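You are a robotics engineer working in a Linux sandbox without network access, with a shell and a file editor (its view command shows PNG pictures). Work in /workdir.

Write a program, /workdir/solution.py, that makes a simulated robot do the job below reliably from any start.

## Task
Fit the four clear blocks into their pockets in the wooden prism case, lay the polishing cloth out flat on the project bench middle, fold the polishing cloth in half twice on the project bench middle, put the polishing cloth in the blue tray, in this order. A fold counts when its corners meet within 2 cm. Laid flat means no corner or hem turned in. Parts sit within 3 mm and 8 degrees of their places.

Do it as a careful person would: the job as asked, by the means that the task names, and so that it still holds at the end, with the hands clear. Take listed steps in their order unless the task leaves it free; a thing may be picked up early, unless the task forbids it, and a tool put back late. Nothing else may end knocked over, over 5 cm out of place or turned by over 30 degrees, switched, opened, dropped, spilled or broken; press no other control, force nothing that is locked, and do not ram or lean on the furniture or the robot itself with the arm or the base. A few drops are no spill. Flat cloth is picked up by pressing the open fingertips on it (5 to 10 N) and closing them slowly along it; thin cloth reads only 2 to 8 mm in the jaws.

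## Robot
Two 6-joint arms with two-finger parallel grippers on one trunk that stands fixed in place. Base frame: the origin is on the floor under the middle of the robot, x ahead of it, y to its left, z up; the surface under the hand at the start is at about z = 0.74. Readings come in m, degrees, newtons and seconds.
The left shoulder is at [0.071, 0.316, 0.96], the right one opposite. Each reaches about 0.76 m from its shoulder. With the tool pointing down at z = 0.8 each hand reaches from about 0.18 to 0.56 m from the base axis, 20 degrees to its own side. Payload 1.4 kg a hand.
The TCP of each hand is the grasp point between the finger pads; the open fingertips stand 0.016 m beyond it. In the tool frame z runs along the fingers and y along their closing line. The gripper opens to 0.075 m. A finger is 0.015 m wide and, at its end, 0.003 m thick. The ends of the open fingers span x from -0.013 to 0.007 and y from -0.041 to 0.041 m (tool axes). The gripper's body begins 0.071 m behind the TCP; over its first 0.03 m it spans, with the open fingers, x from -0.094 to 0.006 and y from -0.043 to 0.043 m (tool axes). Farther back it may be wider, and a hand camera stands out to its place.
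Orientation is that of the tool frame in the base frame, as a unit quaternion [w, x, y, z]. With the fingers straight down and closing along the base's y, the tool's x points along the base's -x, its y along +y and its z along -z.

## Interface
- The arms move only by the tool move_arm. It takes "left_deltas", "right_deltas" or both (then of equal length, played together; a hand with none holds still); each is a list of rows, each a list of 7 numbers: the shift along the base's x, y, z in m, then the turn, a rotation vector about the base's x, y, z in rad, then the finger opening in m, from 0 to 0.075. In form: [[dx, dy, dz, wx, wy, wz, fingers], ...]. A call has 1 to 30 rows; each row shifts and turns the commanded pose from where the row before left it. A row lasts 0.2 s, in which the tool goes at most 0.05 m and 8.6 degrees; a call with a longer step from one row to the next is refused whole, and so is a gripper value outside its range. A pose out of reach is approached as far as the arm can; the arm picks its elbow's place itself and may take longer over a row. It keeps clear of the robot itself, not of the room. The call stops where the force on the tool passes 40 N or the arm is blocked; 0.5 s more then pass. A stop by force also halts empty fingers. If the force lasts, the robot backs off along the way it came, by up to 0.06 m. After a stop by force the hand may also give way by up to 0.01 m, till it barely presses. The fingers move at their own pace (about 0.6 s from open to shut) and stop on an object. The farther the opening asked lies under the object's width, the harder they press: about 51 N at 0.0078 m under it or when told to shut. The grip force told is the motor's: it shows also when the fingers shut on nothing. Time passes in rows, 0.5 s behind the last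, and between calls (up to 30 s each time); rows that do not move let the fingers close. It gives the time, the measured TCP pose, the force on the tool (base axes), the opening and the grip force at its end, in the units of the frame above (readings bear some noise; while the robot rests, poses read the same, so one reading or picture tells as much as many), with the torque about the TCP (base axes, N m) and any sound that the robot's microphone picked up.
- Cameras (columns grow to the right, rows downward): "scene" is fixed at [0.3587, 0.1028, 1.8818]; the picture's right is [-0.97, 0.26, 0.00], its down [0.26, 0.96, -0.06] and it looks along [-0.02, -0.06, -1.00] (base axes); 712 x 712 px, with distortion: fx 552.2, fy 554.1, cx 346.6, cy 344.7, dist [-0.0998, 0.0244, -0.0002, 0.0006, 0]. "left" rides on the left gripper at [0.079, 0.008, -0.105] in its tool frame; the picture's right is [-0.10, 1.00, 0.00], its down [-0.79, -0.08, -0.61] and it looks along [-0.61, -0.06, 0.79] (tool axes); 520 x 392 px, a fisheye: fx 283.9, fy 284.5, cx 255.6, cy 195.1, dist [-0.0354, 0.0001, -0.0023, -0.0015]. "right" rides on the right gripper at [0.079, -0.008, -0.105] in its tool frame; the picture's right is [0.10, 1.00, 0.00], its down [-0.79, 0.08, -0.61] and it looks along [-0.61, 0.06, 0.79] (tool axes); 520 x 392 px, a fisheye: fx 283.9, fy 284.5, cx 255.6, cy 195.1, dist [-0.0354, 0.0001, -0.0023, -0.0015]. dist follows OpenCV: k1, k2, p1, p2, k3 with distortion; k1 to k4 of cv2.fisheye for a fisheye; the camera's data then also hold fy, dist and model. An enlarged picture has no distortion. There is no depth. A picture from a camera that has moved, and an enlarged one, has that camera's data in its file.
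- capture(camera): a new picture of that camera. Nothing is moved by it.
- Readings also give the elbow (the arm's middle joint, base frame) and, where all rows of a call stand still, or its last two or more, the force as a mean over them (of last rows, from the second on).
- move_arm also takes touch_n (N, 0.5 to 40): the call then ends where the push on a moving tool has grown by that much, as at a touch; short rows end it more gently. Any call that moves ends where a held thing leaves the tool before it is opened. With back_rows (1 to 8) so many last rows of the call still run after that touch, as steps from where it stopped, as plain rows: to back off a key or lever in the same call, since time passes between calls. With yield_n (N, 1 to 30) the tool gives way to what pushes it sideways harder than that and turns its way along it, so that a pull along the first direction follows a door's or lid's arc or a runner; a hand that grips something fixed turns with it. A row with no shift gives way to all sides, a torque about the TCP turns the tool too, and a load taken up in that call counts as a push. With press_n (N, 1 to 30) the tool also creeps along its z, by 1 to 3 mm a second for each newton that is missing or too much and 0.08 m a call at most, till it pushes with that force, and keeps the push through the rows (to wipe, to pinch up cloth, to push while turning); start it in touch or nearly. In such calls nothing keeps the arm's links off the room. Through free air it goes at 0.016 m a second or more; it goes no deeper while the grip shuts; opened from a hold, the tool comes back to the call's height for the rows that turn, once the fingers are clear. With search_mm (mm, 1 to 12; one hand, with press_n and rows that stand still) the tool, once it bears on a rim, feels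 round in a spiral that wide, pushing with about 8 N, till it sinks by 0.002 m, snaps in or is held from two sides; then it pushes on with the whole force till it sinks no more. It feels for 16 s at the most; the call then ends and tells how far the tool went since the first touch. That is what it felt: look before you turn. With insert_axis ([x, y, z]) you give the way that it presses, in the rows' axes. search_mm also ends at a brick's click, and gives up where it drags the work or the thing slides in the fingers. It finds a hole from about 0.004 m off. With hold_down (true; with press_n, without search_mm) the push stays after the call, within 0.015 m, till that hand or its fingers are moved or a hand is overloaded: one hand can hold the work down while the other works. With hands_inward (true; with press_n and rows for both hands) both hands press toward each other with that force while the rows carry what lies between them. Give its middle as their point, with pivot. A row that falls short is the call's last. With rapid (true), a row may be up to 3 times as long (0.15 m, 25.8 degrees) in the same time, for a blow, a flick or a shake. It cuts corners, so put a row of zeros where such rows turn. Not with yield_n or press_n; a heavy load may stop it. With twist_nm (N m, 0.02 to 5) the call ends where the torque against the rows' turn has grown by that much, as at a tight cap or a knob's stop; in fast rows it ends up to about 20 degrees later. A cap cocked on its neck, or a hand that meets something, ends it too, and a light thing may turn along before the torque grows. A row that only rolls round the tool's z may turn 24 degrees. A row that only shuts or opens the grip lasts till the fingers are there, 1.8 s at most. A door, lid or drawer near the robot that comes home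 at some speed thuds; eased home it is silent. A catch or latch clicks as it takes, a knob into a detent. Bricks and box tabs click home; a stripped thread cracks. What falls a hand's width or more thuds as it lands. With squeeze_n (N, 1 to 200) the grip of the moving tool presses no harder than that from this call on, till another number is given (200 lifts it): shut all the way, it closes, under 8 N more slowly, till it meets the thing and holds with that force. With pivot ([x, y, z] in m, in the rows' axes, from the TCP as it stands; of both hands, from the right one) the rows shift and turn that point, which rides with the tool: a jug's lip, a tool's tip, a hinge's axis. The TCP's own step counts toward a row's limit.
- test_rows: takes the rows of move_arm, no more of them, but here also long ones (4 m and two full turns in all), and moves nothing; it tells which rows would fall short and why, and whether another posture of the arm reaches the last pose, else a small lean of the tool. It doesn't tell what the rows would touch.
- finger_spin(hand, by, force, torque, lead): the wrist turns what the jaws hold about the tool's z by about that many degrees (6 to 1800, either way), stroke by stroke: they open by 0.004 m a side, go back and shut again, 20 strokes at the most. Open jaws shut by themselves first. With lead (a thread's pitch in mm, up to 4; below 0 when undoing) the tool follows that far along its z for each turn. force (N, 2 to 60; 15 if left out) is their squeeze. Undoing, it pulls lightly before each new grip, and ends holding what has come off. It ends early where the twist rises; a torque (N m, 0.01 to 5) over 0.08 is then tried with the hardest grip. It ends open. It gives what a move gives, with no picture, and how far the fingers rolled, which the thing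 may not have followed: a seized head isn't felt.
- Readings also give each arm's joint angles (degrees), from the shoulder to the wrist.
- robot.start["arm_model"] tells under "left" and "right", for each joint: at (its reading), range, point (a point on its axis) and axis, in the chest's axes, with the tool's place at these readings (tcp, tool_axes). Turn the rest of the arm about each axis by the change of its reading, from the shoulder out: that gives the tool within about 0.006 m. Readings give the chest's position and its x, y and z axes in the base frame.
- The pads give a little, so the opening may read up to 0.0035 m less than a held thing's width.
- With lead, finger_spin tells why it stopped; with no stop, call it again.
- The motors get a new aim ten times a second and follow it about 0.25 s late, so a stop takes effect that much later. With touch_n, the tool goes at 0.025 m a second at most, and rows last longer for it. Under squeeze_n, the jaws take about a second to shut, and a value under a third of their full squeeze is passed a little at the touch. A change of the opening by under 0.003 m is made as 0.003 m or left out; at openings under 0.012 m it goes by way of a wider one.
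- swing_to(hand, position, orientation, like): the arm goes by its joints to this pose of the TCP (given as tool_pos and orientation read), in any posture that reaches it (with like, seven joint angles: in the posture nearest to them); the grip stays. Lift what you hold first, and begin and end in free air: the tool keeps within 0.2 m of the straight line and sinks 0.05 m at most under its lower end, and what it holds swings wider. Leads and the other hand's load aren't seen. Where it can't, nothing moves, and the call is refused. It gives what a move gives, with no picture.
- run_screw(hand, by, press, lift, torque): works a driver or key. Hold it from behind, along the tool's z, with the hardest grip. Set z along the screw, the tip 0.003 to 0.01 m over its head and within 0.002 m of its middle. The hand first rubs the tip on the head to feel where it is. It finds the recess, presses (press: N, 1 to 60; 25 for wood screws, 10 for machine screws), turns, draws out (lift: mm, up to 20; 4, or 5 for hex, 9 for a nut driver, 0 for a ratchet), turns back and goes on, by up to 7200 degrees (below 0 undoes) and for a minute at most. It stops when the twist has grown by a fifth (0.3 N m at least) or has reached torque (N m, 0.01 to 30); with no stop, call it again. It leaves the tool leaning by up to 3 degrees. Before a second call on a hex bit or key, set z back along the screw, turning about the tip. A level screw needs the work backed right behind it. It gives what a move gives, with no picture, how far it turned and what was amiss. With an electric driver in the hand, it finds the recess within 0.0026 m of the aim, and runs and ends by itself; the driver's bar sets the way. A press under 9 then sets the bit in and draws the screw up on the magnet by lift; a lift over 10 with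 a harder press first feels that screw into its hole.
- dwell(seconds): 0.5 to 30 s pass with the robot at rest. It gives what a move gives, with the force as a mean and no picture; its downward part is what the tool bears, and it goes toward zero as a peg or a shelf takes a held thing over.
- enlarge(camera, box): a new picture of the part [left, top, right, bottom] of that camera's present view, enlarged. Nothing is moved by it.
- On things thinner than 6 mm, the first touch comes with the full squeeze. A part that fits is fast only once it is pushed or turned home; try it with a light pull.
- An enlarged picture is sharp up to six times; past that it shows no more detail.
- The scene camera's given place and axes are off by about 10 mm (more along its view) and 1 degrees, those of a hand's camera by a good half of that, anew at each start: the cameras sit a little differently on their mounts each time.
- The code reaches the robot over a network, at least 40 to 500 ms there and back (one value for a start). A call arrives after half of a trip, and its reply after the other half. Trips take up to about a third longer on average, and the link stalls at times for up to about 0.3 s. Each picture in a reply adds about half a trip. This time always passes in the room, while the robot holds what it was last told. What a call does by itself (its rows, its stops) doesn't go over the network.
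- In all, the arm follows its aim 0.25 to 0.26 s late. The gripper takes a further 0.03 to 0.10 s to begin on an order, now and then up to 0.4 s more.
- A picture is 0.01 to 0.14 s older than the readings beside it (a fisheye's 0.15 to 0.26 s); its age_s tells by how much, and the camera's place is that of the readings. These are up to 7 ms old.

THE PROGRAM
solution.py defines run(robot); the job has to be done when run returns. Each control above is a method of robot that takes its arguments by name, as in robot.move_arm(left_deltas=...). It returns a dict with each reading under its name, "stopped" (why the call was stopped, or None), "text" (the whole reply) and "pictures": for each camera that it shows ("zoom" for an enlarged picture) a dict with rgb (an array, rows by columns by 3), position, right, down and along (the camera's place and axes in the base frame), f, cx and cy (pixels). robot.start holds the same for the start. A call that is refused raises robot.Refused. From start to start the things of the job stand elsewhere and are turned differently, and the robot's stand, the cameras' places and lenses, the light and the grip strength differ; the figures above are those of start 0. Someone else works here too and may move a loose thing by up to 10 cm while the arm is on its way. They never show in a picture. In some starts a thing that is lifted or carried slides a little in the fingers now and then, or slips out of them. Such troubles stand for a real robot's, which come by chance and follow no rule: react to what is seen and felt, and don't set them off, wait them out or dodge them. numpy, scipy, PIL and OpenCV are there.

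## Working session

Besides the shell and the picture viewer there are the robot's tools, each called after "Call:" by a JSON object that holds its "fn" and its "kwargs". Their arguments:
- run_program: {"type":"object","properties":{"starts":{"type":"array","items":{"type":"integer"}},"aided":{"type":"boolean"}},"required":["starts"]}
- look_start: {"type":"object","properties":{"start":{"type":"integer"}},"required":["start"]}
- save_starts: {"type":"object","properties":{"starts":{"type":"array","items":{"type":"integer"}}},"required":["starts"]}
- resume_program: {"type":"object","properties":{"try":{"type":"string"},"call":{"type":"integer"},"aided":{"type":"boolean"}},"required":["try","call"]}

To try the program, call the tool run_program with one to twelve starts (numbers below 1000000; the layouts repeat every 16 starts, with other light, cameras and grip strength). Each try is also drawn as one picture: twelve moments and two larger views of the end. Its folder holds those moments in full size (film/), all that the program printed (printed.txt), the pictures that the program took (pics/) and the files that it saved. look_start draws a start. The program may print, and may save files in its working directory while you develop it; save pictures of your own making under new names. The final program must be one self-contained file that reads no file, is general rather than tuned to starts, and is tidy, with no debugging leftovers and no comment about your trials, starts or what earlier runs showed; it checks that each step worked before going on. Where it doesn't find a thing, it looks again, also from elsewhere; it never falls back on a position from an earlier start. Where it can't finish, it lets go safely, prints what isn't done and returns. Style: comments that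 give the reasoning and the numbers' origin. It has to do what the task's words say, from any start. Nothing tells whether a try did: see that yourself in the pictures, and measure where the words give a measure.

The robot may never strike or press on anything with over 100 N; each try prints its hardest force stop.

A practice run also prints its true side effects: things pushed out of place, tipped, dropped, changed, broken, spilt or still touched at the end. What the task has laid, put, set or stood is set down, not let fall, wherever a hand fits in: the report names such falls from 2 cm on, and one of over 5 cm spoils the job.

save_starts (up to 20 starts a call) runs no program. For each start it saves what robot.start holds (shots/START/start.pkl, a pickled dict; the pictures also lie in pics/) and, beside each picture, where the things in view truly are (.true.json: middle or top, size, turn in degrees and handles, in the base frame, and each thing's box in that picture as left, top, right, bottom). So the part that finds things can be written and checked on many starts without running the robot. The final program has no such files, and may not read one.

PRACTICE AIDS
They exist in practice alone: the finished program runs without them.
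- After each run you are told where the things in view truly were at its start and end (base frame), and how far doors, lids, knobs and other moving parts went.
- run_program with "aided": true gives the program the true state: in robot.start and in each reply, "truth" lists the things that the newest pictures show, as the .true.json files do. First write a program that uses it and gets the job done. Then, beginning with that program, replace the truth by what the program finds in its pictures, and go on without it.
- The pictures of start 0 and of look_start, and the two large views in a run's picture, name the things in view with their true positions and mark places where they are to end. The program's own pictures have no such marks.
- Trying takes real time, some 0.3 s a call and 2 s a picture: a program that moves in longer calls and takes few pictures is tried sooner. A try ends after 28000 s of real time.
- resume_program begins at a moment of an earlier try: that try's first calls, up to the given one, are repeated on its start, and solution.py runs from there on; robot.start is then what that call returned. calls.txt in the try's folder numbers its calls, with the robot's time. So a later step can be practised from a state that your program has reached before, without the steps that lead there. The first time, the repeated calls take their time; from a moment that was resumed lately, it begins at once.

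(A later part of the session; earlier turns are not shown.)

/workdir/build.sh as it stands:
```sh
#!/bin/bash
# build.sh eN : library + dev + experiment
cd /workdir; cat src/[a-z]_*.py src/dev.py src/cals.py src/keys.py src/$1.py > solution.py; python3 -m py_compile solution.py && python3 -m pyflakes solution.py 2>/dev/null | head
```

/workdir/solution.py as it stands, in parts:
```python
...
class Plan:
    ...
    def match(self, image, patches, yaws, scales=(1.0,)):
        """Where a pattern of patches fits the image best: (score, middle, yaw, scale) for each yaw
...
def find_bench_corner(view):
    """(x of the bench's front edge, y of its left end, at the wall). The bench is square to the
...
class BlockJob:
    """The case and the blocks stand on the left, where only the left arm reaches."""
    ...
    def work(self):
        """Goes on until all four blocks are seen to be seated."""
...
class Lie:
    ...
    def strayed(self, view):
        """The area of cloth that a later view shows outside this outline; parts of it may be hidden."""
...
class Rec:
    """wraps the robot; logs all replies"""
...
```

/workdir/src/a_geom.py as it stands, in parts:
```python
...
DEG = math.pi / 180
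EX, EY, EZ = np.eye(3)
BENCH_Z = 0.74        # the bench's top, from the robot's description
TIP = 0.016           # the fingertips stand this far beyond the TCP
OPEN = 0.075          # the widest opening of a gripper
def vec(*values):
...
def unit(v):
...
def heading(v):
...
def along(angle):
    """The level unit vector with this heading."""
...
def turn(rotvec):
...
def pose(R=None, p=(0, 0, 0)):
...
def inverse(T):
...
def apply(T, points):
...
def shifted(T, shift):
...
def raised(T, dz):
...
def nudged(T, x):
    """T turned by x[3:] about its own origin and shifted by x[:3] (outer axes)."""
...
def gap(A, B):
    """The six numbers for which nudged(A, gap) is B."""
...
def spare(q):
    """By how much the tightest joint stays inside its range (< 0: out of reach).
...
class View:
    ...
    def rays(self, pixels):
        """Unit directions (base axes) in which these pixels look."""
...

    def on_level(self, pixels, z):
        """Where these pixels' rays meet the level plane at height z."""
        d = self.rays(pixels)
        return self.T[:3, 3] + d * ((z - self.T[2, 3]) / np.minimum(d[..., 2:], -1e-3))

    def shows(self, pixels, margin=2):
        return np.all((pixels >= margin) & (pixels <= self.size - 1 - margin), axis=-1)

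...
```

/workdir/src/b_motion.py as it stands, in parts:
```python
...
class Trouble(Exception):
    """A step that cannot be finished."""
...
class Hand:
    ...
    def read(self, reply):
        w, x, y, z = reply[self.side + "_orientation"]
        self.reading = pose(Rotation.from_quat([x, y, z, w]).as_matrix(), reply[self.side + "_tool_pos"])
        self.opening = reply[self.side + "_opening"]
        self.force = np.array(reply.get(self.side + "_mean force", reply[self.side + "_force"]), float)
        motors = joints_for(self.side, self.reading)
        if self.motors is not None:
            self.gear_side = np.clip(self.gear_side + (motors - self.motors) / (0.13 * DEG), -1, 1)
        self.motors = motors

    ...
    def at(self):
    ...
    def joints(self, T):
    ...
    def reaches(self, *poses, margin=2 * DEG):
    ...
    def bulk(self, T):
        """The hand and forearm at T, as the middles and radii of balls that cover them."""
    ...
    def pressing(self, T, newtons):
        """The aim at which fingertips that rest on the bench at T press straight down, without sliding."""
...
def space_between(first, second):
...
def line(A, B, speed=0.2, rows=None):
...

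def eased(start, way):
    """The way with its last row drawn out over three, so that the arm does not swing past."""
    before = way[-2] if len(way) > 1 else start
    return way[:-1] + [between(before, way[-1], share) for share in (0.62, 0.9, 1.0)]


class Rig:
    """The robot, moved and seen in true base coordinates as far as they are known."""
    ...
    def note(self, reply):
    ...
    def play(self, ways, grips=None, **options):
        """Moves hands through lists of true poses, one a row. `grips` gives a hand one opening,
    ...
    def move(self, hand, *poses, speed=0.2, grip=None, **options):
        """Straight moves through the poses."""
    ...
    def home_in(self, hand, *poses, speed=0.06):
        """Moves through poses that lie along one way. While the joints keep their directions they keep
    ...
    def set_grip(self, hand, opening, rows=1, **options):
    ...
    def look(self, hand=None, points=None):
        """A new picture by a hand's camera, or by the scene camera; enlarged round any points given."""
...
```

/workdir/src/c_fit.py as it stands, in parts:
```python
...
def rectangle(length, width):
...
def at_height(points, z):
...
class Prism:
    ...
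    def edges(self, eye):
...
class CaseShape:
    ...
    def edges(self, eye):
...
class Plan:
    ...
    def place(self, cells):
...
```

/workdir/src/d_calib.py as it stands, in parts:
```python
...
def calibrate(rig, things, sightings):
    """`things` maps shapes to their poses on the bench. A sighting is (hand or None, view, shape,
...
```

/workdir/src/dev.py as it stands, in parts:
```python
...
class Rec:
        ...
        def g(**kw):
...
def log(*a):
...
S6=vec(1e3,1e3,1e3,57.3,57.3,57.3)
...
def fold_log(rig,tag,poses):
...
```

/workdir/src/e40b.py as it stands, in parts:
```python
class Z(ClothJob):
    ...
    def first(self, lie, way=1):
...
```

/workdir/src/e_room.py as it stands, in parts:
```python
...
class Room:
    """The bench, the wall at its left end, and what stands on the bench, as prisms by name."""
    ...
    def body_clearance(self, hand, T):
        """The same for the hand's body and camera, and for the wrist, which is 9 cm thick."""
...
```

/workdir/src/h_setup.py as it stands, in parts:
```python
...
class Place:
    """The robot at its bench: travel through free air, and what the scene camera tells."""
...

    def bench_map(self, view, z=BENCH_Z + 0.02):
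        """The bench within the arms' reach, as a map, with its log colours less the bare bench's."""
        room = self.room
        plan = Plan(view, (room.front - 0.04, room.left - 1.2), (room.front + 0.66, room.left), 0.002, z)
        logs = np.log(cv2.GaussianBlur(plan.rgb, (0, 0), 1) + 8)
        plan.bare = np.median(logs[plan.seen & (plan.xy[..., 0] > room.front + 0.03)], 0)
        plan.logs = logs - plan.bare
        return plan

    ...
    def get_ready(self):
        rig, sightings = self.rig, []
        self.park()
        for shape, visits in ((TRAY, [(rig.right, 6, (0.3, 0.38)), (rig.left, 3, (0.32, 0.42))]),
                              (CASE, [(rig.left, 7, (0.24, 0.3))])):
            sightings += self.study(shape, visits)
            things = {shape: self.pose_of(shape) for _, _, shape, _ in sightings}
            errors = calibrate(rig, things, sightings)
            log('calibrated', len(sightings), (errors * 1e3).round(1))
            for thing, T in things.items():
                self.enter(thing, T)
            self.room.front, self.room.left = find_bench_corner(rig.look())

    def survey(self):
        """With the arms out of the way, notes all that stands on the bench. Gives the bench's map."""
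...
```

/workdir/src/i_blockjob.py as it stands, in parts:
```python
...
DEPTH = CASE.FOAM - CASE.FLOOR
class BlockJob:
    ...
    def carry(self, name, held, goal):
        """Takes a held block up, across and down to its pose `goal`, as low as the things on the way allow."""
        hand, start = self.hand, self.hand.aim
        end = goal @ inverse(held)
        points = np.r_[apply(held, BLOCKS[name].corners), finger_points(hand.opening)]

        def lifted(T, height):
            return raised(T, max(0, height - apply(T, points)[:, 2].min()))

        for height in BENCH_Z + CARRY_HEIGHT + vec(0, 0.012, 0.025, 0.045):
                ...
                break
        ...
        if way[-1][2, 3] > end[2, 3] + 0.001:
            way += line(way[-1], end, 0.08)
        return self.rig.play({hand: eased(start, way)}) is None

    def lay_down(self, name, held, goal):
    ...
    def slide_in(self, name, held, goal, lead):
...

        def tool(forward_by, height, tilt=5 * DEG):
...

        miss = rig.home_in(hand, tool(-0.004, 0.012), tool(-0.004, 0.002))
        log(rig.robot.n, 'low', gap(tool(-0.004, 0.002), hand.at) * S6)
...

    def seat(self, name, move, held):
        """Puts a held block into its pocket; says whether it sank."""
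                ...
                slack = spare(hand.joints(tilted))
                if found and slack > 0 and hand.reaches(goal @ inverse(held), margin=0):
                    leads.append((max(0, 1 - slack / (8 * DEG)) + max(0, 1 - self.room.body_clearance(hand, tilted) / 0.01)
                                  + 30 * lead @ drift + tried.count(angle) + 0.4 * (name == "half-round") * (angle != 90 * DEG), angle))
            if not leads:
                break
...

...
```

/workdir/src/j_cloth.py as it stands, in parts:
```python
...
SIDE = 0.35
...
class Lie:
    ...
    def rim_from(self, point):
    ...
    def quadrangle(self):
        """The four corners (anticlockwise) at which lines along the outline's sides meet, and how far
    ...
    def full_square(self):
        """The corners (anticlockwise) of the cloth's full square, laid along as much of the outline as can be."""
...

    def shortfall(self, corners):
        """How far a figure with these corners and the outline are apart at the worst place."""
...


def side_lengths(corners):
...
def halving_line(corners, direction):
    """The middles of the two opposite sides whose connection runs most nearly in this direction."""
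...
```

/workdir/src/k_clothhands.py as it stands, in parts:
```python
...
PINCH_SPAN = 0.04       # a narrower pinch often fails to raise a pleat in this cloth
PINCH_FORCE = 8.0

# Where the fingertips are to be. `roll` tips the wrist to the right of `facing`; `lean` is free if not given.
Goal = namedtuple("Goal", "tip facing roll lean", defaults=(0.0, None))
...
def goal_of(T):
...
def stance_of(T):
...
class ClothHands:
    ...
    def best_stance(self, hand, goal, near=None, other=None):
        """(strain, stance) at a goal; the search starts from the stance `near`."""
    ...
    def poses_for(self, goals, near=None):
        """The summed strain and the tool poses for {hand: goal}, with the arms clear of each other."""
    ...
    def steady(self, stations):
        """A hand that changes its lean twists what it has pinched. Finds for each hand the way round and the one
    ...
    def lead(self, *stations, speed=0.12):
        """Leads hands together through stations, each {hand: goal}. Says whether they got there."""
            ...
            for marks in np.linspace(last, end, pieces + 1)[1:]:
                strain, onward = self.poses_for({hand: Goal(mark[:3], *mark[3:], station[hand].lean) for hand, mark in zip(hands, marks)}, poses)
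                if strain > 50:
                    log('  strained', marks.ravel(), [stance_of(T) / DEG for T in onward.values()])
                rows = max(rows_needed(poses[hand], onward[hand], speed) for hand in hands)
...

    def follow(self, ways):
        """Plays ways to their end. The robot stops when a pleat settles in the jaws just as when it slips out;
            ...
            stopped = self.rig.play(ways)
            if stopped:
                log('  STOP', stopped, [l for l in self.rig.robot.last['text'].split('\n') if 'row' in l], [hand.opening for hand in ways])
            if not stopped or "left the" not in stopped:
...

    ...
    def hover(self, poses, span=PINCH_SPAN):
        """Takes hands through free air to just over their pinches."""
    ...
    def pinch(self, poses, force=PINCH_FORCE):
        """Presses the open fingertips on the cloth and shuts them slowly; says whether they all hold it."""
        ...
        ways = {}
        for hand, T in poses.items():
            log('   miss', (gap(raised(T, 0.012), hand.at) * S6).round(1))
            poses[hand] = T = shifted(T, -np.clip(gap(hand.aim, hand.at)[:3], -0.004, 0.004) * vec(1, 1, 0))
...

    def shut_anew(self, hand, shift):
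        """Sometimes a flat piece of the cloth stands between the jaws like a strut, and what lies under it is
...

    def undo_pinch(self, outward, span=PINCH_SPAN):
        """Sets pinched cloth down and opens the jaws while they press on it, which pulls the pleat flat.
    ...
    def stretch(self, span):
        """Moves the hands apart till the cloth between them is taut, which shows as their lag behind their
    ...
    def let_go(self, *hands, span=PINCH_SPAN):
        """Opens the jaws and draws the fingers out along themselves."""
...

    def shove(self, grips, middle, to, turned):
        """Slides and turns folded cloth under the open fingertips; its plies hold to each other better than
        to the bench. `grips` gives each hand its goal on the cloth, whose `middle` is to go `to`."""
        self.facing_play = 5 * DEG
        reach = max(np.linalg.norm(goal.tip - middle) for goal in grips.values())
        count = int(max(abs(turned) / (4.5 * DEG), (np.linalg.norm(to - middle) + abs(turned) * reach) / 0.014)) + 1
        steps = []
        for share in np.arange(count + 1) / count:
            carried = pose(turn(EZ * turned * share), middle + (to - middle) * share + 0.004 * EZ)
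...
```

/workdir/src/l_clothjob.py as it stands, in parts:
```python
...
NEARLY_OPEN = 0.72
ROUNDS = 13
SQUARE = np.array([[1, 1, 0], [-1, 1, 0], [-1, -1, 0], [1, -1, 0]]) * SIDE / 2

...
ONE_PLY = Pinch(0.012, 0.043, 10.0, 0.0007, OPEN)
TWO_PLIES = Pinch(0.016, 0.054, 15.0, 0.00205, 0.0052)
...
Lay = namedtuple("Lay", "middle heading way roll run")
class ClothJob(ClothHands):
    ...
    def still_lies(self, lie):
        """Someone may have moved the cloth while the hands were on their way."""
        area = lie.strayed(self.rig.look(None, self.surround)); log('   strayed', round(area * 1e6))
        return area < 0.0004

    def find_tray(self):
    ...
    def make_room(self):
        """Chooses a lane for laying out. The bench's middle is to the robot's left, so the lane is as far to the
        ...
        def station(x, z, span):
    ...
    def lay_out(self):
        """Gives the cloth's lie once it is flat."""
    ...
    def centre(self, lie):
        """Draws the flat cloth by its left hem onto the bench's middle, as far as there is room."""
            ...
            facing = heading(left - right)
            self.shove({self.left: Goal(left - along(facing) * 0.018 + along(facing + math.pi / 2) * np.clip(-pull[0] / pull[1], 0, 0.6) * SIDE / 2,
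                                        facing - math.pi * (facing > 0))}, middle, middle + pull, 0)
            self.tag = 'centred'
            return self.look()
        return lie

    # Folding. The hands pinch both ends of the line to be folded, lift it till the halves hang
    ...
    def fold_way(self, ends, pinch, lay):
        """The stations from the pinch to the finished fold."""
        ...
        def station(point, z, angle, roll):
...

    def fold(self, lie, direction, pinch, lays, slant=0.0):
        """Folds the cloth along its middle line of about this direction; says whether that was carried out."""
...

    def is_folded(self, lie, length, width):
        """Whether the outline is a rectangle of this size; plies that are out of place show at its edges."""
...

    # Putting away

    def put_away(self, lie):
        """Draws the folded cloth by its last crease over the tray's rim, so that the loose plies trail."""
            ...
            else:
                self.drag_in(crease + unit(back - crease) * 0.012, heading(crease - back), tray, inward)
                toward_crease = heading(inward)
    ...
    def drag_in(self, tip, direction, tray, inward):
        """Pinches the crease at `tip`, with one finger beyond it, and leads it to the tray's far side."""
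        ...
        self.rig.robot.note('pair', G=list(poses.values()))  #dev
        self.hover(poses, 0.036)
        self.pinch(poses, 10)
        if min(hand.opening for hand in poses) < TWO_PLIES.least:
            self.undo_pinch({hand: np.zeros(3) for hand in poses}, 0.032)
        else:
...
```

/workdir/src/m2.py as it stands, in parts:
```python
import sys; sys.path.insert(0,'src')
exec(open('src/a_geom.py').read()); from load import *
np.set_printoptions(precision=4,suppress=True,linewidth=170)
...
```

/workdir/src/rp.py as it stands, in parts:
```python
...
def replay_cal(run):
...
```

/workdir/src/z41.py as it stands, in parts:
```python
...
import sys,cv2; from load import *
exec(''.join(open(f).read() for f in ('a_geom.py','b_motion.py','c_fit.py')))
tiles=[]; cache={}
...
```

```bash
cd /workdir; for s in 0 11 4 6 9; do echo "== $s"; sed -n '/== fold2/,$p' runs/060_start$s/log.txt | grep -E "shut|up \[|shove|beyond|STOP|strain" | cut -c1-150; done; grep -n "def sight" -A22 src/c_fit.py; sed -n 1,86p src/d_calib.py | grep -n "log(\|errors"
```

```text
== 0
  beyond 388
 shove ['left'] 70.65035474118373
649 == shoved share 0.28 quad [174. 196. 195. 191.] flaw 29 open 0.29 top 0.764 mid [0.558 0.069] d01,23,12,03,02,13 [24. 70. 38. 64. 32. 87.] C [[13,
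  beyond 323
   654 right shut [ 1.2  2.1  0.2  0.2 -0.2 -0.2] F [ 0.51 -0.7  13.76] 0.0054 10.1 [-16.   0.]
   up [0.0017]
  beyond 322
   664 right shut [ 1.4  0.1  0.4 -0.1 -0.  -0.4] F [-0.42 -1.06 13.4 ] 0.0017 50.9 [-14.   0.]
   up [0.0017]
  beyond 323
   674 right shut [-0.8  0.7  0.1  0.5  0.2 -0. ] F [-0.92 -0.49 12.98] 0.0017 51.0 [-14.   0.]
   up [0.0017]
  beyond 323
   684 right shut [ 4.3  5.  -0.2  1.2 -0.5 -0.1] F [-0.72 -0.08 12.21] 0.0064 8.6 [-15.   0.]
   up [0.0019]
  beyond 321
   694 right shut [ 4.2  5.9 -0.1  1.5 -0.7 -0.3] F [ 0.49  0.36 13.61] 0.0052 8.7 [-15.   0.]
   up [0.0019]
  beyond 316
   704 right shut [ 2.6  4.1 -0.1  1.3 -0.1 -0.1] F [-0.84 -0.21 13.61] 0.0044 11.0 [-16.   0.]
   up [0.0019]
== 11
  beyond 348
 shove ['left'] 83.82213618489966
441 == shoved share 0.27 quad [174. 191. 185. 179.] flaw 14 open 0.27 top 0.763 mid [0.504 0.107] d01,23,12,03,02,13 [25.  7. 14. 21. 14. 11.] C [[-4,
  beyond 315
   446 right shut [-4.  -1.2 -0.5 -0.   0.6  0.3] F [-0.75 -0.5  12.83] 0.0016 55.3 [-8.  0.]
   up [0.0016]
  beyond 311
   456 right shut [ 0.4  1.9 -0.5  0.9 -0.2  0.1] F [-0.23  0.09 13.1 ] 0.0027 19.4 [-10.   0.]
   up [0.0023]
  beyond -17
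== 4
  beyond 340
 shove ['left'] 68.60057548808959
444 == shoved share 0.28 quad [176. 191. 195. 178.] flaw 13 open 0.27 top 0.761 mid [0.594 0.104] d01,23,12,03,02,13 [18. 12. 13.  8. 11. 24.] C [[3, 
  beyond 315
   449 right shut [ 0.7 -0.4  0.7 -0.  -0.1 -0.2] F [ 0.24 -0.38 12.24] 0.0043 12.5 [-28.   0.]
   up [0.0022]
  beyond -30
== 6
  beyond 327
 shove ['left'] 90.56103330163417
724 == shoved share 0.26 quad [171. 179. 193. 179.] flaw 16 open 0.26 top 0.767 mid [0.504 0.142] d01,23,12,03,02,13 [24.  7. 16. 11. 10. 17.] C [[9, 
  beyond 308
 shove ['left'] 35.73196680429173
732 == shoved share 0.27 quad [172. 179. 192. 181.] flaw 16 open 0.27 top 0.766 mid [0.473 0.164] d01,23,12,03,02,13 [24.  6. 16. 12. 11. 16.] C [[10,
  beyond 290
   737 right shut [-0.7  1.4  3.4  2.   0.8  0.1] F [-0.19 -0.72 15.25] 0.0061 29.2 [-23.   0.]
   up [0.0022]
  beyond -28
== 9
  beyond 342
 shove ['left'] 99.37782520421058
554 == shoved share 0.26 quad [178. 175. 171. 186.] flaw 5 open 0.26 top 0.758 mid [0.387 0.236] d01,23,12,03,02,13 [ 8. 24.  7. 15. 15. 21.] C [[3, 3
  beyond 308
   560 right shut [ 0.6 -4.2 -3.5 -1.  -0.5  0.1] F [ 0.38 -0.35 12.23] 0.004 5.4 [9. 0.]
   up [0.0023]
  beyond -35
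78:        errors = np.linalg.norm(misses(x), axis=2).mean(1)
79:        trust = 1 / (1 + (errors / max(0.001, 2 * np.median(errors))) ** 2)
86:    return errors
```

```bash
cd /workdir; mkdir -p bak/0030 && cp src/[a-z]_*.py bak/0030/ && python3 - <<'E'
import re
def sub(f,a,b,n=1):
    s=open('src/'+f).read(); assert s.count(a)>=1,(f,a); assert n!=1 or s.count(a)==1,(f,a,s.count(a)); open('src/'+f,'w').write(s.replace(a,b))
# ---- motion
sub('b_motion.py','''def eased(start, way):''','''def unhurried(hand, start, way):
    """The way with more rows where a joint would turn over 5 degrees in one, as near full stretch.
    The motors follow late, each by itself, and the tool would dip."""
    rows = []
    for A, B in zip([start] + way, way):
        rows += line(A, B, rows=int(np.abs(hand.joints(B) - hand.joints(A))[:4].max() / (5 * DEG)) + 1)
    return rows


def eased(start, way):''')
sub('i_blockjob.py','''        return self.rig.play({hand: eased(start, way)}) is None
''','''        return self.rig.play({hand: eased(start, unhurried(hand, start, way))}) is None
''')
s=open('src/i_blockjob.py').read()
a=s.index('        miss = rig.home_in(hand, tool(-0.004, 0.012)'); b=s.index('    def seat(self')
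s=s[:a]+'''        def pushed(T, newtons):
            return hand.pressing(shifted(T, -miss), newtons)

        home = goal @ inverse(held)
        miss = rig.home_in(hand, tool(-0.004, 0.012), tool(-0.004, 0.002))
        log(rig.robot.n, 'low', gap(tool(-0.004, 0.002), hand.at) * S6)
        rig.move(hand, pushed(tool(-0.004, -0.003), 1.5), pushed(tool(0.007, -0.004), 2), speed=0.02)
        # Friction holds the soft arm back, so it is sent on by what it lags.
        lag = np.clip((tool(0.003, 0) - hand.at)[:3, 3] @ lead, 0, 0.006)
        log(rig.robot.n, 'slid', gap(tool(0, 0), hand.at) * S6, round(lag * 1e3, 1))
        rig.move(hand, pushed(tool(0.007 + lag, -0.004), 2), pushed(tool(0.003 + lag / 2, 0.002 - DEPTH, 0), 2.5), speed=0.02)
        log(rig.robot.n, 'in', gap(home, hand.at) * S6, hand.force, lead)
        if hand.at[2, 3] - home[2, 3] > 0.002:      # it may only be canted: rock it under a light push
            resting = raised(home, hand.at[2, 3] - home[2, 3] - 0.004)
            rock = [pushed(nudged(resting, np.r_[0.005 * along(a), 0.035 * along(a + math.pi / 2) + 0.04 * math.sin(a) * EZ]), 3.5)
                    for a in np.arange(0, 720, 60) * DEG]
            rig.play({hand: rock + [pushed(home, 2)] * 2})
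            log(rig.robot.n, 'rocked', gap(home, hand.at) * S6, hand.force)
        return hand.at[2, 3] - home[2, 3] < 0.003

'''+s[b:]
open('src/i_blockjob.py','w').write(s)
sub('i_blockjob.py','''                if found and slack > 0 and hand.reaches(goal @ inverse(held), margin=0):
                    leads.append((max(0, 1 - slack / (8 * DEG)) + max(0, 1 - self.room.body_clearance(hand, tilted) / 0.01)
                                  + 30 * lead @ drift + tried.count(angle) + 0.4 * (name == "half-round") * (angle != 90 * DEG), angle))''',
'''                if found and slack > 0 and hand.reaches(goal @ inverse(held), margin=0):
                    # Best is a lead not tried yet, which nudges the case back to where it stood.
                    leads.append((max(0, 1 - slack / (8 * DEG)) + max(0, 1 - self.room.body_clearance(hand, tilted) / 0.01)
                                  + 30 * lead @ drift + tried.count(angle) + 0.4 * (name == "half-round") * (angle != 90 * DEG), angle))''')
# ---- cloth hands
s=open('src/k_clothhands.py').read()
a=s.index('    def shut_anew'); b=s.index('    def undo_pinch'); s=s[:a]+s[b:]
a=s.index('    def shove(self')
s=s[:a]+'''    def shove(self, grips, middle, to, turned=0.0, spread=0.0, span=OPEN):
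        """Slides and turns cloth under the open fingertips; its plies hold to each other better than to the
        bench. `grips` gives each hand its place on the cloth and the facings it may have there. The cloth's
        `middle` is to go `to`, and each hand moves outward by `spread` meanwhile."""
        def goal(hand, facing, share):
            carried = pose(turn(EZ * turned * share), middle + (to - middle) * share + 0.004 * EZ)
            arm = grips[hand][0] - middle
            return Goal(apply(carried, arm + unit(arm) * spread * share), facing + turned * share)

        def goals(facings, share):
            return {hand: goal(hand, facing, share) for hand, facing in zip(grips, facings)}

        self.facing_play = 5 * DEG
        handiest = [sorted(facings, key=lambda facing: sum(self.best_stance(hand, goal(hand, facing, share))[0] for share in (0, 0.5, 1)))[:3]
                    for hand, (_, facings) in grips.items()]
        facings = min(itertools.product(*handiest), key=lambda facings: sum(self.poses_for(goals(facings, share))[0] for share in (0, 0.5, 1)))
        log(' shove', [hand.side for hand in grips], round(turned / DEG), round(spread * 1e3), np.round(np.array(facings) / DEG), [round(self.poses_for(goals(facings, share))[0], 1) for share in (0, 0.5, 1)])
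        reach = max(np.linalg.norm(place - middle) for place, _ in grips.values())
        count = int(max(abs(turned) / (4.5 * DEG), (np.linalg.norm(to - middle) + abs(turned) * reach + 3 * spread) / 0.014)) + 1
        steps = []
        for share in np.arange(count + 1) / count:
            steps.append(self.poses_for(goals(facings, share), steps[-1] if steps else None)[1])
        self.hover(steps[0], span)
        self.lead({hand: goal_of(raised(T, 0.014)) for hand, T in steps[0].items()})
        ways = {}
        for hand in grips:
            pressed = [hand.pressing(step[hand], 7) for step in steps]
            ways[hand] = (line(hand.aim, steps[0][hand], rows=2) + line(steps[0][hand], pressed[0], rows=3) + pressed[1:] + pressed[-1:]
                          + line(steps[-1][hand], raised(steps[-1][hand], 0.04), rows=4))
        self.follow(ways)
'''
s=s.replace('''PINCH_FORCE = 8.0
''','''PINCH_FORCE = 8.0
ANY_FACING = np.arange(-150, 151, 30) * DEG
''')
open('src/k_clothhands.py','w').write(s)
# ---- Lie
sub('j_cloth.py','''    def shortfall(self, corners):''','''    def diagonals(self):
        """Of a flat cloth, the short and the long diagonal, each from right to left."""
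        corners = at_height([self.rim_from(corner)[0] for corner in self.full_square()], BENCH_Z)
        return sorted((way * np.sign(way[1]) for way in corners[2:] - corners[:2]), key=np.linalg.norm)

    def shortfall(self, corners):''')
# ---- job
s=open('src/l_clothjob.py').read()
s=s.replace('ROUNDS = 13','ROUNDS = 17')
s=s.replace('''            self.shove({self.left: Goal(left - along(facing) * 0.018 + along(facing + math.pi / 2) * np.clip(-pull[0] / pull[1], 0, 0.6) * SIDE / 2,
                                        facing - math.pi * (facing > 0))}, middle, middle + pull, 0)
            self.tag = 'centred'
            return self.look()
        return lie
''','''            hem = left - along(facing) * 0.018 + along(facing + math.pi / 2) * np.clip(-pull[0] / pull[1], 0, 0.6) * SIDE / 2
            self.shove({self.left: (hem, [facing - math.pi])}, middle, middle + pull)
            self.tag = 'centred'
            return self.look()
        return lie

    def even_out(self, lie):
        """A cloth that has been crumpled lies a little askew, and its folds would too. Draws its short diagonal taut."""
        short, long = lie.diagonals()
        middle, lack = at_height([lie.middle], BENCH_Z)[0], np.linalg.norm(long) - np.linalg.norm(short)
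        log(' askew', round(lack * 1e3, 1), short.round(2))
        if lack < 0.003:
            return lie
        self.shove({hand: (middle + unit(short) * hand.sign * 0.175, ANY_FACING) for hand in (self.right, self.left)},
                   middle, middle, spread=lack / 2 + TAUT, span=0.05)
        self.tag = 'evened'
        return self.look()
''')
s=s.replace('''SQUARE = np''','''TAUT = 0.014        # a hand that draws cloth taut under its fingertips lags its aim by this much
SQUARE = np''')
a=s.index('    def fold(self'); b=s.index('    def is_folded')
s=s[:a]+'''    def fold(self, lie, direction, pinch, lays, at_hems):
        """Folds the cloth along its middle line of about this direction; says whether that was carried out.
        The hand `at_hems` has the end where the plies are loose, and is the one that may miss some."""
        ends = halving_line(lie.quadrangle()[0], direction)
        self.facing_play, strain = 8 * DEG, math.inf
        for lay in lays:
            option = self.steady(self.fold_way(ends, pinch, lay))
            if option[0] < strain - 2:
                strain, stations = option
                chosen = lay  #dev
            if strain < 8:
                break
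        log(' fold', round(strain, 1), pinch.span, at_hems.side, chosen, [(round(g.facing / DEG), round(g.lean / DEG)) for g in stations[0].values()])
        poses = self.poses_for(stations[0])[1]
        self.rig.robot.note('pair', G=list(poses.values()))
        self.hover(poses, pinch.span)
        if not self.still_lies(lie):
            return False
        held = self.pinch(poses, pinch.force) and pinch.least < at_hems.opening < pinch.most
        fold_log(self.rig, 'up', poses)
        if held:
            self.lead(*stations[1:4])       # and a moment for the halves to hang still
            fold_log(self.rig, 'hang', {h: h.aim for h in poses})
            self.lead(*stations[4:])
            self.let_go(*poses, span=0.026)
        else:
            self.undo_pinch({hand: np.zeros(3) for hand in poses}, pinch.span)
        return held

'''+s[b:]
a=s.index('    def is_folded'); b=s.index('    # Putting away')
s=s[:a]+'''    def is_folded(self, lie, length, width, within):
        """Whether the outline is a rectangle of this size; plies that are out of place show at its edges."""
        corners, flaw = lie.quadrangle()
        return max(flaw, np.abs(np.sort(side_lengths(corners)) - (width, width, length, length)).max()) < within

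    def turn_strip(self, lie, to, clockwise):
        """The hands lay a fold best toward the robot, so the cloth is given a quarter turn after the first."""
        right, left = halving_line(lie.quadrangle()[0], 90 * DEG)
        middle, axis = (right + left) / 2, heading(left - right)
        # Turning the other way, the right hand goes far, and reaches only if it stays near the middle.
        arm = along(axis) * 0.115 if clockwise else along(axis) * 0.075 + along(axis - math.pi / 2) * 0.048
        self.shove({hand: (middle + arm * hand.sign, ANY_FACING) for hand in (self.right, self.left)},
                   middle, to, (5 if clockwise else 185) * DEG - axis, span=OPEN if clockwise else 0.05)
        self.tag = 'turned'
        return self.look()

    def smooth_strip(self, lie, to):
        """Draws out the ridge that a pinch has left across the turned strip, and brings it back to its place."""
        near, far = halving_line(lie.quadrangle()[0], 5 * DEG)
        middle, axis = (near + far) / 2, heading(far - near)
        self.shove({hand: (middle + along(axis) * hand.sign * 0.1, ANY_FACING) for hand in (self.right, self.left)},
                   middle, to, 5 * DEG - axis, max(0, SIDE - side_lengths(lie.quadrangle()[0])[1::2].min()) / 2 + TAUT)
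        self.tag = 'turned'
        return self.look()

    def fold_twice(self, lie):
        """Gives the lie of the cloth folded twice, or None if a fold has gone wrong."""
        # What is askew in the flat cloth leaves the upper ply short at one end. The second fold shortens it
        # more, as it goes round the other. That end is to come to the bottom, where rubbing draws it out.
        clockwise = lie.diagonals()[0][0] < 0
        lie = self.even_out(lie)
        lays = [Lay(vec(0.42, lie.middle[1], BENCH_Z), 90 * DEG, 1, roll * DEG, 0.24) for roll in (30, 20)]
        y = np.clip(0.11, lie.middle[1] - 0.05, lie.middle[1]) - 0.02
        if not self.fold(lie, 90 * DEG, ONE_PLY, lays, self.right):
            return None
        self.tag = 'fold1'
        lie = self.look()
        if not self.is_folded(lie, SIDE, SIDE / 2, 0.022):
            return None
        to = vec(max(0.43, self.room.front + 0.19), y, BENCH_Z)
        lie = self.turn_strip(lie, to, clockwise)
        lays = [Lay(vec(x, y, BENCH_Z), angle * DEG, 1, roll * DEG, 0.22) for roll in (32, 24) for angle in (100, 90) for x in (0.41, 0.39)]
        # Which way the cloth buckles between the jaws goes by their span, so each attempt has another.
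        for span in (0.054, 0.05, 0.06, 0.056, 0.047, 0.065):
            folded = self.fold(lie, 105 * DEG, TWO_PLIES._replace(span=span), lays, self.right if clockwise else self.left)
            self.tag = 'fold2' if folded else 'turned'
            lie = self.look()
            if folded:
                return lie if self.is_folded(lie, SIDE / 2, SIDE / 2, 0.032) else None
            lie = self.smooth_strip(lie, to)
        return None

    def lay_out_and_fold(self):
        for _ in range(3):
            lie = self.fold_twice(self.centre(self.lay_out()))
            if lie:
                return lie
        raise Trouble("the folds come out crooked")

'''+s[b:]
s=s.replace('''side_lengths(lie.quadrangle()[0])[1::2].min()) / 2''','''np.sort(side_lengths(lie.quadrangle()[0]))[2]) / 2''')
s=s.replace('''                self.facing_play = 5 * DEG
                hand, facing = min(itertools.product(self.rig.hands, vec(-135, -90, -45, 0, 45) * DEG), key=lambda option: sum(
                    self.poses_for({option[0]: goal})[0] for goal in (Goal(middle, option[1]), Goal(to, option[1] + askew))))
                self.shove({hand: Goal(middle, facing)}, middle, to, 1.15 * askew)     # it slips by some of the turn
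''','''                hand = min(self.rig.hands, key=lambda hand: max(np.linalg.norm(place - hand.shoulder) for place in (middle, to)))
                self.shove({hand: (middle, ANY_FACING)}, middle, to, 1.15 * askew)     # it slips by some of the turn
''')
s=s.replace("self.drag_in(crease + unit(back - crease) * 0.012,","self.drag_in(crease + unit(back - crease) * 0.018,")
s=s.replace('''        self.hover(poses, 0.036)
        self.pinch(poses, 10)
''','''        self.hover(poses, 0.046)
        self.pinch(poses, TWO_PLIES.force)
''').replace("self.undo_pinch({hand: np.zeros(3) for hand in poses}, 0.032)","self.undo_pinch({hand: np.zeros(3) for hand in poses}, 0.042)")
open('src/l_clothjob.py','w').write(s)
E
grep -n "TRAY_SIDE\b" src/c_fit.py | head -3; sed -n 140,293p src/c_fit.py | grep -n "^def \|^class "; cat src/names.py | head -30; ls src/z*.py | tail -5; grep -l "Fake" src/*.py | head
```

```text
148:TRAY_SIDE, TRAY_HEIGHT = 0.259, 0.025
150:                             for i, corner in enumerate(rectangle(TRAY_SIDE - 0.02, TRAY_SIDE - 0.02))]),
16:def edge_hits(view, shape, T, reach, shift):
49:def fit_shape(shape, T, views, reaches, spreads=FREE, axes=np.eye(3)):
79:class Plan:
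115:def yaw_of(T):
119:def search_for(view, shape, low, high, yaws, scales=(1.0,)):
138:def find_bench_corner(view):
# crude undefined-name check
import sys, ast, builtins, symtable
src=open(sys.argv[1]).read()
top=symtable.symtable(src,'x','exec')
G={s.get_name() for s in top.get_symbols() if s.is_assigned() or s.is_imported() or s.is_namespace()}|set(dir(builtins))
used=set()
def walk(t):
    for s in t.get_symbols():
        if s.is_referenced() and (s.is_global() or t is top):
            used.add(s.get_name())
            if s.get_name() not in G: print('undefined',s.get_name(),'in',t.get_name(),t.get_lineno())
    for c in t.get_children(): walk(c)
walk(top)
print('unused globals',sorted(n for n in G-set(dir(builtins))-used))
tree=ast.parse(src)
defs={n.name for n in ast.walk(tree) if isinstance(n,ast.FunctionDef)}
stores={n.attr for n in ast.walk(tree) if isinstance(n,ast.Attribute) and isinstance(n.ctx,ast.Store)}
loads={n.attr for n in ast.walk(tree) if isinstance(n,ast.Attribute) and isinstance(n.ctx,ast.Load)}
names={n.id for n in ast.walk(tree) if isinstance(n,ast.Name)}
print('methods never used',sorted(d for d in defs if d not in loads and d not in names and not d.startswith('__')))
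print('attrs stored never read',sorted(stores-loads))
selfloads={n.attr for n in ast.walk(tree) if isinstance(n,ast.Attribute) and isinstance(n.ctx,ast.Load) and (isinstance(n.value,ast.Name) and n.value.id in('self','rig','hand','place','room','lie','job') or isinstance(n.value,ast.Attribute) and n.value.attr in('rig','place','room'))}
print('attrs read never defined',sorted(selfloads-stores-defs))
src/z6.py
src/z7.py
src/z70.py
src/z8.py
src/z9.py
src/rp.py
src/t3.py
src/z8.py
```

```bash
cd /workdir/src; cat > z71.py <<'E'
from rp import *
import time
L,cal,rig,V,tr=replay_cal('../runs/060_start6')
log=print
class P: pass
place=P(); place.rig=rig; place.room=Room(0.15,0.848)
job=ClothJob(place); job.hover=lambda *a,**k:None; job.lead=lambda *a,**k:None
def follow(ways):
    n=len(next(iter(ways.values())))
    sp=min(space_between(*[h.bulk(w[i]) for h,w in ways.items()]) for i in range(5,n-4)) if len(ways)==2 else 1
    print('     rows',n,'space',round(sp,3),'spare',[round(min(spare(h.joints(T)) for T in w[5:-4])/DEG) for h,w in ways.items()],'lean',[[round(goal_of(w[i]).lean/DEG) for i in(2,-5)] for w in ways.values()])
job.follow=follow; job.look=lambda:None
class FL:
    def __init__(s,c): s.c=np.array(c); s.middle=s.c.mean(0)
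    def quadrangle(s): return s.c,0
    def diagonals(s):
        c=at_height(s.c,BENCH_Z); return sorted((w*np.sign(w[1]) for w in c[2:]-c[:2]),key=np.linalg.norm)
for x,ym in ((0.46,0.07),(0.45,0.13),(0.42,0.225)):
    y=np.clip(0.11,ym-0.05,ym)-0.02; to=vec(0.44,y,BENCH_Z)
    print('== ',x,ym)
    for cw in (True,False):
        t=time.time(); job.turn_strip(FL(rectangle(0.175,0.35)+(0.43,ym)),to,cw); print('     t',round(time.time()-t,1))
    job.smooth_strip(FL(rectangle(0.33,0.175)+(0.45,y)),to)
    for s in (1,-1):
        c=rectangle(.35,.35); c[:,1]+=s*0.02*c[:,0]; job.even_out(FL(c+(x,ym)))
E
python3 z71.py
```

```text
==  0.46 0.07
     rows 29 space 0.058 spare [43, 16] lean [[10, 12], [9, 23]]
     t 12.3
     rows 32 space 0.062 spare [16, 16] lean [[10, 15], [21, 18]]
     t 14.7
     rows 17 space 0.043 spare [54, 35] lean [[25, 10], [29, 21]]
     rows 15 space 0.213 spare [15, 19] lean [[22, 19], [10, 11]]
     rows 15 space 0.191 spare [15, 15] lean [[10, 11], [13, 12]]
==  0.45 0.13
     rows 29 space 0.058 spare [39, 28] lean [[10, 12], [9, 24]]
     t 12.6
     rows 32 space 0.054 spare [15, 28] lean [[12, 18], [7, 11]]
     t 13.3
     rows 17 space 0.053 spare [52, 48] lean [[20, 9], [31, 26]]
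     rows 15 space 0.196 spare [15, 36] lean [[25, 22], [10, 10]]
     rows 15 space 0.174 spare [37, 15] lean [[10, 10], [10, 9]]
==  0.42 0.225
     rows 29 space 0.051 spare [16, 40] lean [[17, 5], [9, 36]]
     t 12.3
     rows 32 space 0.05 spare [7, 25] lean [[-13, 23], [21, 29]]
     t 13.7
     rows 17 space 0.05 spare [30, 46] lean [[25, 9], [22, 32]]
     rows 15 space 0.199 spare [14, 15] lean [[32, 26], [10, 11]]
     rows 15 space 0.134 spare [48, 21] lean [[9, 7], [10, 11]]
```

```bash
cd /workdir; python3 - <<'E'
def sub(f,a,b,n=1):
    s=open('src/'+f).read(); assert s.count(a)>=1,(f,a); assert n!=1 or s.count(a)==1,(f,a,s.count(a)); open('src/'+f,'w').write(s.replace(a,b))
sub('b_motion.py','''        self.force = np.array(reply.get(self.side + "_mean force", reply[self.side + "_force"]), float)
''','''        self.squeeze = reply[self.side + "_grasp_force"]
        self.force = np.array(reply.get(self.side + "_mean force", reply[self.side + "_force"]), float)  #dev
''')
sub('k_clothhands.py','''                if strain > 50:
''','''                if strain > 50:  #dev
''')
sub('k_clothhands.py','''                strain, onward = self.poses_for({hand: Goal(mark[:3], *mark[3:], station[hand].lean) for hand, mark in zip(hands, marks)}, poses)
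''','''                goals = {hand: Goal(mark[:3], *mark[3:], station[hand].lean) for hand, mark in zip(hands, marks)}
                onward = self.poses_for(goals, poses)[1]
                strain = sum(self.strain(hand, goals[hand], stance_of(T)) for hand, T in onward.items())  #dev
''')
sub('k_clothhands.py','''            if stopped:
                log('  STOP', stopped''','''            if stopped:  #dev
                log('  STOP', stopped''')
sub('k_clothhands.py','''        for hand, T in poses.items():
            log('  ', rig.robot.n, hand.side, 'shut\'''','''        for hand, T in poses.items():  #dev
            log('  ', rig.robot.n, hand.side, 'shut\'''')
sub('h_setup.py','''            errors = calibrate(rig, things, sightings)
            log('calibrated', len(sightings), (errors * 1e3).round(1))
''','''            calibrate(rig, things, sightings)
            log('calibrated', len(sightings))
''')
sub('h_setup.py','''    def bench_map(self''','''    def let_go_safely(self):
        """Sets down whatever a hand still holds, and opens it."""
        for hand in self.rig.hands:
            if hand.squeeze > 5 and hand.opening > 0.0007:
                self.rig.move(hand, raised(hand.aim, BENCH_Z + TIP + 0.004 - hand.aim[2, 3]), touch_n=6)
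                self.rig.set_grip(hand, hand.opening + 0.015, rows=3)
                self.rig.move(hand, raised(hand.aim, 0.07))

    def bench_map(self''')
sub('h_setup.py','''            self.room.front, self.room.left = find_bench_corner(rig.look())
''','''            self.room.front, self.room.left = find_bench_corner(rig.look())
        rig.robot.note('cal',hands=[(h.base,h.offsets,h.mount) for h in rig.hands],scene=rig.scene.T,front=self.room.front,left=self.room.left,things={n:T for n,(p,T) in self.room.things.items()})
''')
sub('l_clothjob.py','''        area = lie.strayed(self.rig.look(None, self.surround)); log('   strayed', round(area * 1e6))
        return area < 0.0004
''','''        return lie.strayed(self.rig.look(None, self.surround)) < 0.0004
''')
sub('a_geom.py','''    def on_level(self, pixels, z):
        """Where these pixels' rays meet the level plane at height z."""
        d = self.rays(pixels)
        return self.T[:3, 3] + d * ((z - self.T[2, 3]) / np.minimum(d[..., 2:], -1e-3))

''','')
E
cat > src/m_run.py <<'E'


# ---------------------------------------------------------------------------
# The job
# ---------------------------------------------------------------------------

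def run(robot):
    place = Place(Rig(robot))
    cloth = ClothJob(place)
    to_do = ["fit the blocks into the case", "lay out the cloth and fold it twice", "put the cloth in the tray"]
    try:
        place.get_ready()
        log('ready', robot.n, _tm.time() - robot.t0)
        BlockJob(place).work()
        log('blocks done', robot.n, _tm.time() - robot.t0)
        to_do.pop(0)
        cloth.make_room()
        lie = cloth.lay_out_and_fold()
        to_do.pop(0)
        cloth.put_away(lie)
        to_do.pop(0)
    except Exception as trouble:        # whatever it is, the hands must still be emptied and withdrawn
        print(f"Stopped, as {trouble}. Not done: {'; '.join(to_do)}.")
        log(__import__('traceback').format_exc())
    for tidy_up in (place.let_go_safely, cloth.tray_back, place.park):
        try:
            tidy_up()
        except (Trouble, robot.Refused) as trouble:
            print(f"Not tidied up, as {trouble}.")
    log('end', robot.n, _tm.time() - robot.t0)
E
cat > src/e50.py <<'E'
_final_run=run
def run(robot): _final_run(Rec(robot))
E
cat > strip.py <<'E'
# builds the final solution.py from src/ without the development lines
import glob,re,sys
out=[]
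for f in sorted(glob.glob('src/[a-z]_*.py')):
    for l in open(f).read().split('\n')[:-1]:
        t=l.strip()
        if t.endswith('#dev') or re.match(r'(log|truth_log|fold_log|(self\.)?rig\.robot\.note)\(|self\.tag =',t): continue
        out.append(re.sub(r'; log\(.*$','',l))
s='\n'.join(out)+'\n'
open(sys.argv[1] if len(sys.argv)>1 else 'solution.py','w').write(s); compile(s,'s','exec')
for i,l in enumerate(out):
    if re.search(r'(?<![\w.])log\(|\.tag\b|robot\.(n|last|note)\b|S6|_tm|#dev|truth',l): print('LEFT',i+1,l)
print(len(out),'lines; longest',max(map(len,out)))
E
python3 strip.py /tmp/final.py && python3 src/names.py /tmp/final.py; grep -n "rays\b\|top_of\|BLOCK_TOPS" /tmp/final.py | head; sed -n 70,86p src/d_calib.py; cd src; sed -i 's/^log=print/import rp; rp.log=print/' z71.py; python3 z71.py | grep -v " t "
```

```text
2551 lines; longest 156
unused globals ['run', 'top_of']
methods never used []
attrs stored never read []
attrs read never defined ['FLOOR', 'FOAM', 'FRAME', 'POCKETS']
245:    def rays(self, pixels):
863:        """For each sighting, how far the shape's corners lie across the camera's rays to them."""
872:            rays = apply(seen, corners)
873:            result.append(np.cross(apply(inverse(camera) @ places[shape], corners), rays)
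874:                          / np.linalg.norm(rays, axis=1, keepdims=True))
981:def top_of(name):
988:BLOCK_TOPS = {name: top_of(name) for name in BLOCKS}
1007:        rays = points[k] - eye[pose_of]
1008:        across = np.cross(ways[k], rays) / np.linalg.norm(rays, axis=1, keepdims=True)
1011:        cells = np.clip(np.round(view.pixels_of(np.einsum("nij,nj->ni", to_camera, rays))), 0, view.size - 1).astype(int)
            rays = apply(seen, corners)
            result.append(np.cross(apply(inverse(camera) @ places[shape], corners), rays)
                          / np.linalg.norm(rays, axis=1, keepdims=True))
        return np.array(result)

    x, trust = np.zeros(len(spreads)), np.ones(len(sightings))
    for _ in range(3):      # the gears' play leaves about 0.4 mm; sightings far beyond that lose their say
        x = least_squares(lambda x: np.r_[x, (misses(x) * trust[:, None, None]).ravel() / 0.0004], x, max_nfev=3).x
        errors = np.linalg.norm(misses(x), axis=2).mean(1)
        trust = 1 / (1 + (errors / max(0.001, 2 * np.median(errors))) ** 2)
    arms, rig.scene.T, places = unpack(x)
    for hand in rig.hands:
        q = hand.joints(hand.aim)
        hand.base, hand.offsets, hand.mount = arms[hand]
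        hand.aim = hand.pose_at(q)
    things.update(places)
    return errors
==  0.46 0.07
 shove ['right', 'left'] -85 0 [120.  30.] [np.float64(0.0), np.float64(0.0), np.float64(0.4)]
     rows 29 space 0.058 spare [43, 16] lean [[10, 12], [9, 23]]
 shove ['right', 'left'] 95 0 [ -30. -120.] [np.float64(0.2), np.float64(0.1), np.float64(0.2)]
     rows 32 space 0.062 spare [16, 16] lean [[10, 15], [21, 18]]
 shove ['right', 'left'] 5 24 [  0. -60.] [np.float64(0.8), np.float64(1.4), np.float64(0.8)]
     rows 17 space 0.043 spare [54, 35] lean [[25, 10], [29, 21]]
 askew 9.9 [-0.35  0.34 -0.  ]
 shove ['right', 'left'] 0 19 [  30. -120.] [np.float64(0.1), np.float64(0.1), np.float64(0.2)]
     rows 15 space 0.213 spare [15, 19] lean [[22, 19], [10, 11]]
 askew 9.9 [ 0.35  0.34 -0.  ]
 shove ['right', 'left'] 0 19 [-60. -30.] [np.float64(0.0), np.float64(0.0), np.float64(0.0)]
     rows 15 space 0.191 spare [15, 15] lean [[10, 11], [13, 12]]
==  0.45 0.13
 shove ['right', 'left'] -85 0 [120.  30.] [np.float64(0.0), np.float64(0.0), np.float64(0.5)]
     rows 29 space 0.058 spare [39, 28] lean [[10, 12], [9, 24]]
 shove ['right', 'left'] 95 0 [-30. -30.] [np.float64(0.0), np.float64(0.0), np.float64(0.2)]
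     rows 32 space 0.054 spare [15, 28] lean [[12, 18], [7, 11]]
 shove ['right', 'left'] 5 24 [ 30. -60.] [np.float64(0.7), np.float64(0.5), np.float64(0.7)]
     rows 17 space 0.053 spare [52, 48] lean [[20, 9], [31, 26]]
 askew 9.9 [-0.35  0.34 -0.  ]
 shove ['right', 'left'] 0 19 [ 30. -90.] [np.float64(0.2), np.float64(0.2), np.float64(0.2)]
     rows 15 space 0.196 spare [15, 36] lean [[25, 22], [10, 10]]
 askew 9.9 [ 0.35  0.34 -0.  ]
 shove ['right', 'left'] 0 19 [-30. -30.] [np.float64(0.0), np.float64(0.0), np.float64(0.0)]
     rows 15 space 0.174 spare [37, 15] lean [[10, 10], [10, 9]]
==  0.42 0.225
 shove ['right', 'left'] -85 0 [60.  0.] [np.float64(0.1), np.float64(0.0), np.float64(0.9)]
     rows 29 space 0.051 spare [16, 40] lean [[17, 5], [9, 36]]
 shove ['right', 'left'] 95 0 [-60. -90.] [np.float64(0.9), np.float64(0.8), np.float64(0.9)]
     rows 32 space 0.05 spare [7, 25] lean [[-13, 23], [21, 29]]
 shove ['right', 'left'] 5 24 [ 30. -60.] [np.float64(0.4), np.float64(0.6), np.float64(1.0)]
     rows 17 space 0.05 spare [30, 46] lean [[25, 9], [22, 32]]
 askew 9.9 [-0.35  0.34 -0.  ]
 shove ['right', 'left'] 0 19 [ 30. -90.] [np.float64(0.4), np.float64(0.4), np.float64(0.4)]
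     rows 15 space 0.199 spare [14, 15] lean [[32, 26], [10, 11]]
 askew 9.9 [ 0.35  0.34 -0.  ]
 shove ['right', 'left'] 0 19 [ 90. -90.] [np.float64(0.0), np.float64(0.0), np.float64(0.0)]
     rows 15 space 0.134 spare [48, 21] lean [[9, 7], [10, 11]]
```

```bash
cd /workdir; grep -n "\.rays(" src/[a-z]_*.py; python3 - <<'E'
s=open('src/a_geom.py').read()
if '.rays(' not in ''.join(open(f).read() for f in __import__('glob').glob('src/[a-z]_*.py')):
    a=s.index('    def rays(self'); b=s.index('    def shows(self'); open('src/a_geom.py','w').write(s[:a]+s[b:]); print('removed')
s=open('src/d_calib.py').read(); open('src/d_calib.py','w').write(s.replace('    return errors\n',''))
E
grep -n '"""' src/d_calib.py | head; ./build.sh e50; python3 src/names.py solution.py
```

```text
removed
13:    """The tool pose with these axes whose camera has the target in its free field."""
22:    """Those of the poses that differ most in the joints, in an order that is quick to go through."""
31:    """Finds the case or the tray in a view, within `doubt` (m) of T. Gives its pose and the share
32:    of its edges that were found; the share is 0 where it isn't there."""
41:    """`things` maps shapes to their poses on the bench. A sighting is (hand or None, view, shape,
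43:    things' poses; gives what is left of each sighting's error, in m."""
61:        """For each sighting, how far the shape's corners lie across the camera's rays to them."""
unused globals ['quick', 'szoom', 'top_of']
methods never used ['quick', 'szoom']
attrs stored never read []
attrs read never defined ['FLOOR', 'FOAM', 'FRAME', 'POCKETS']
```

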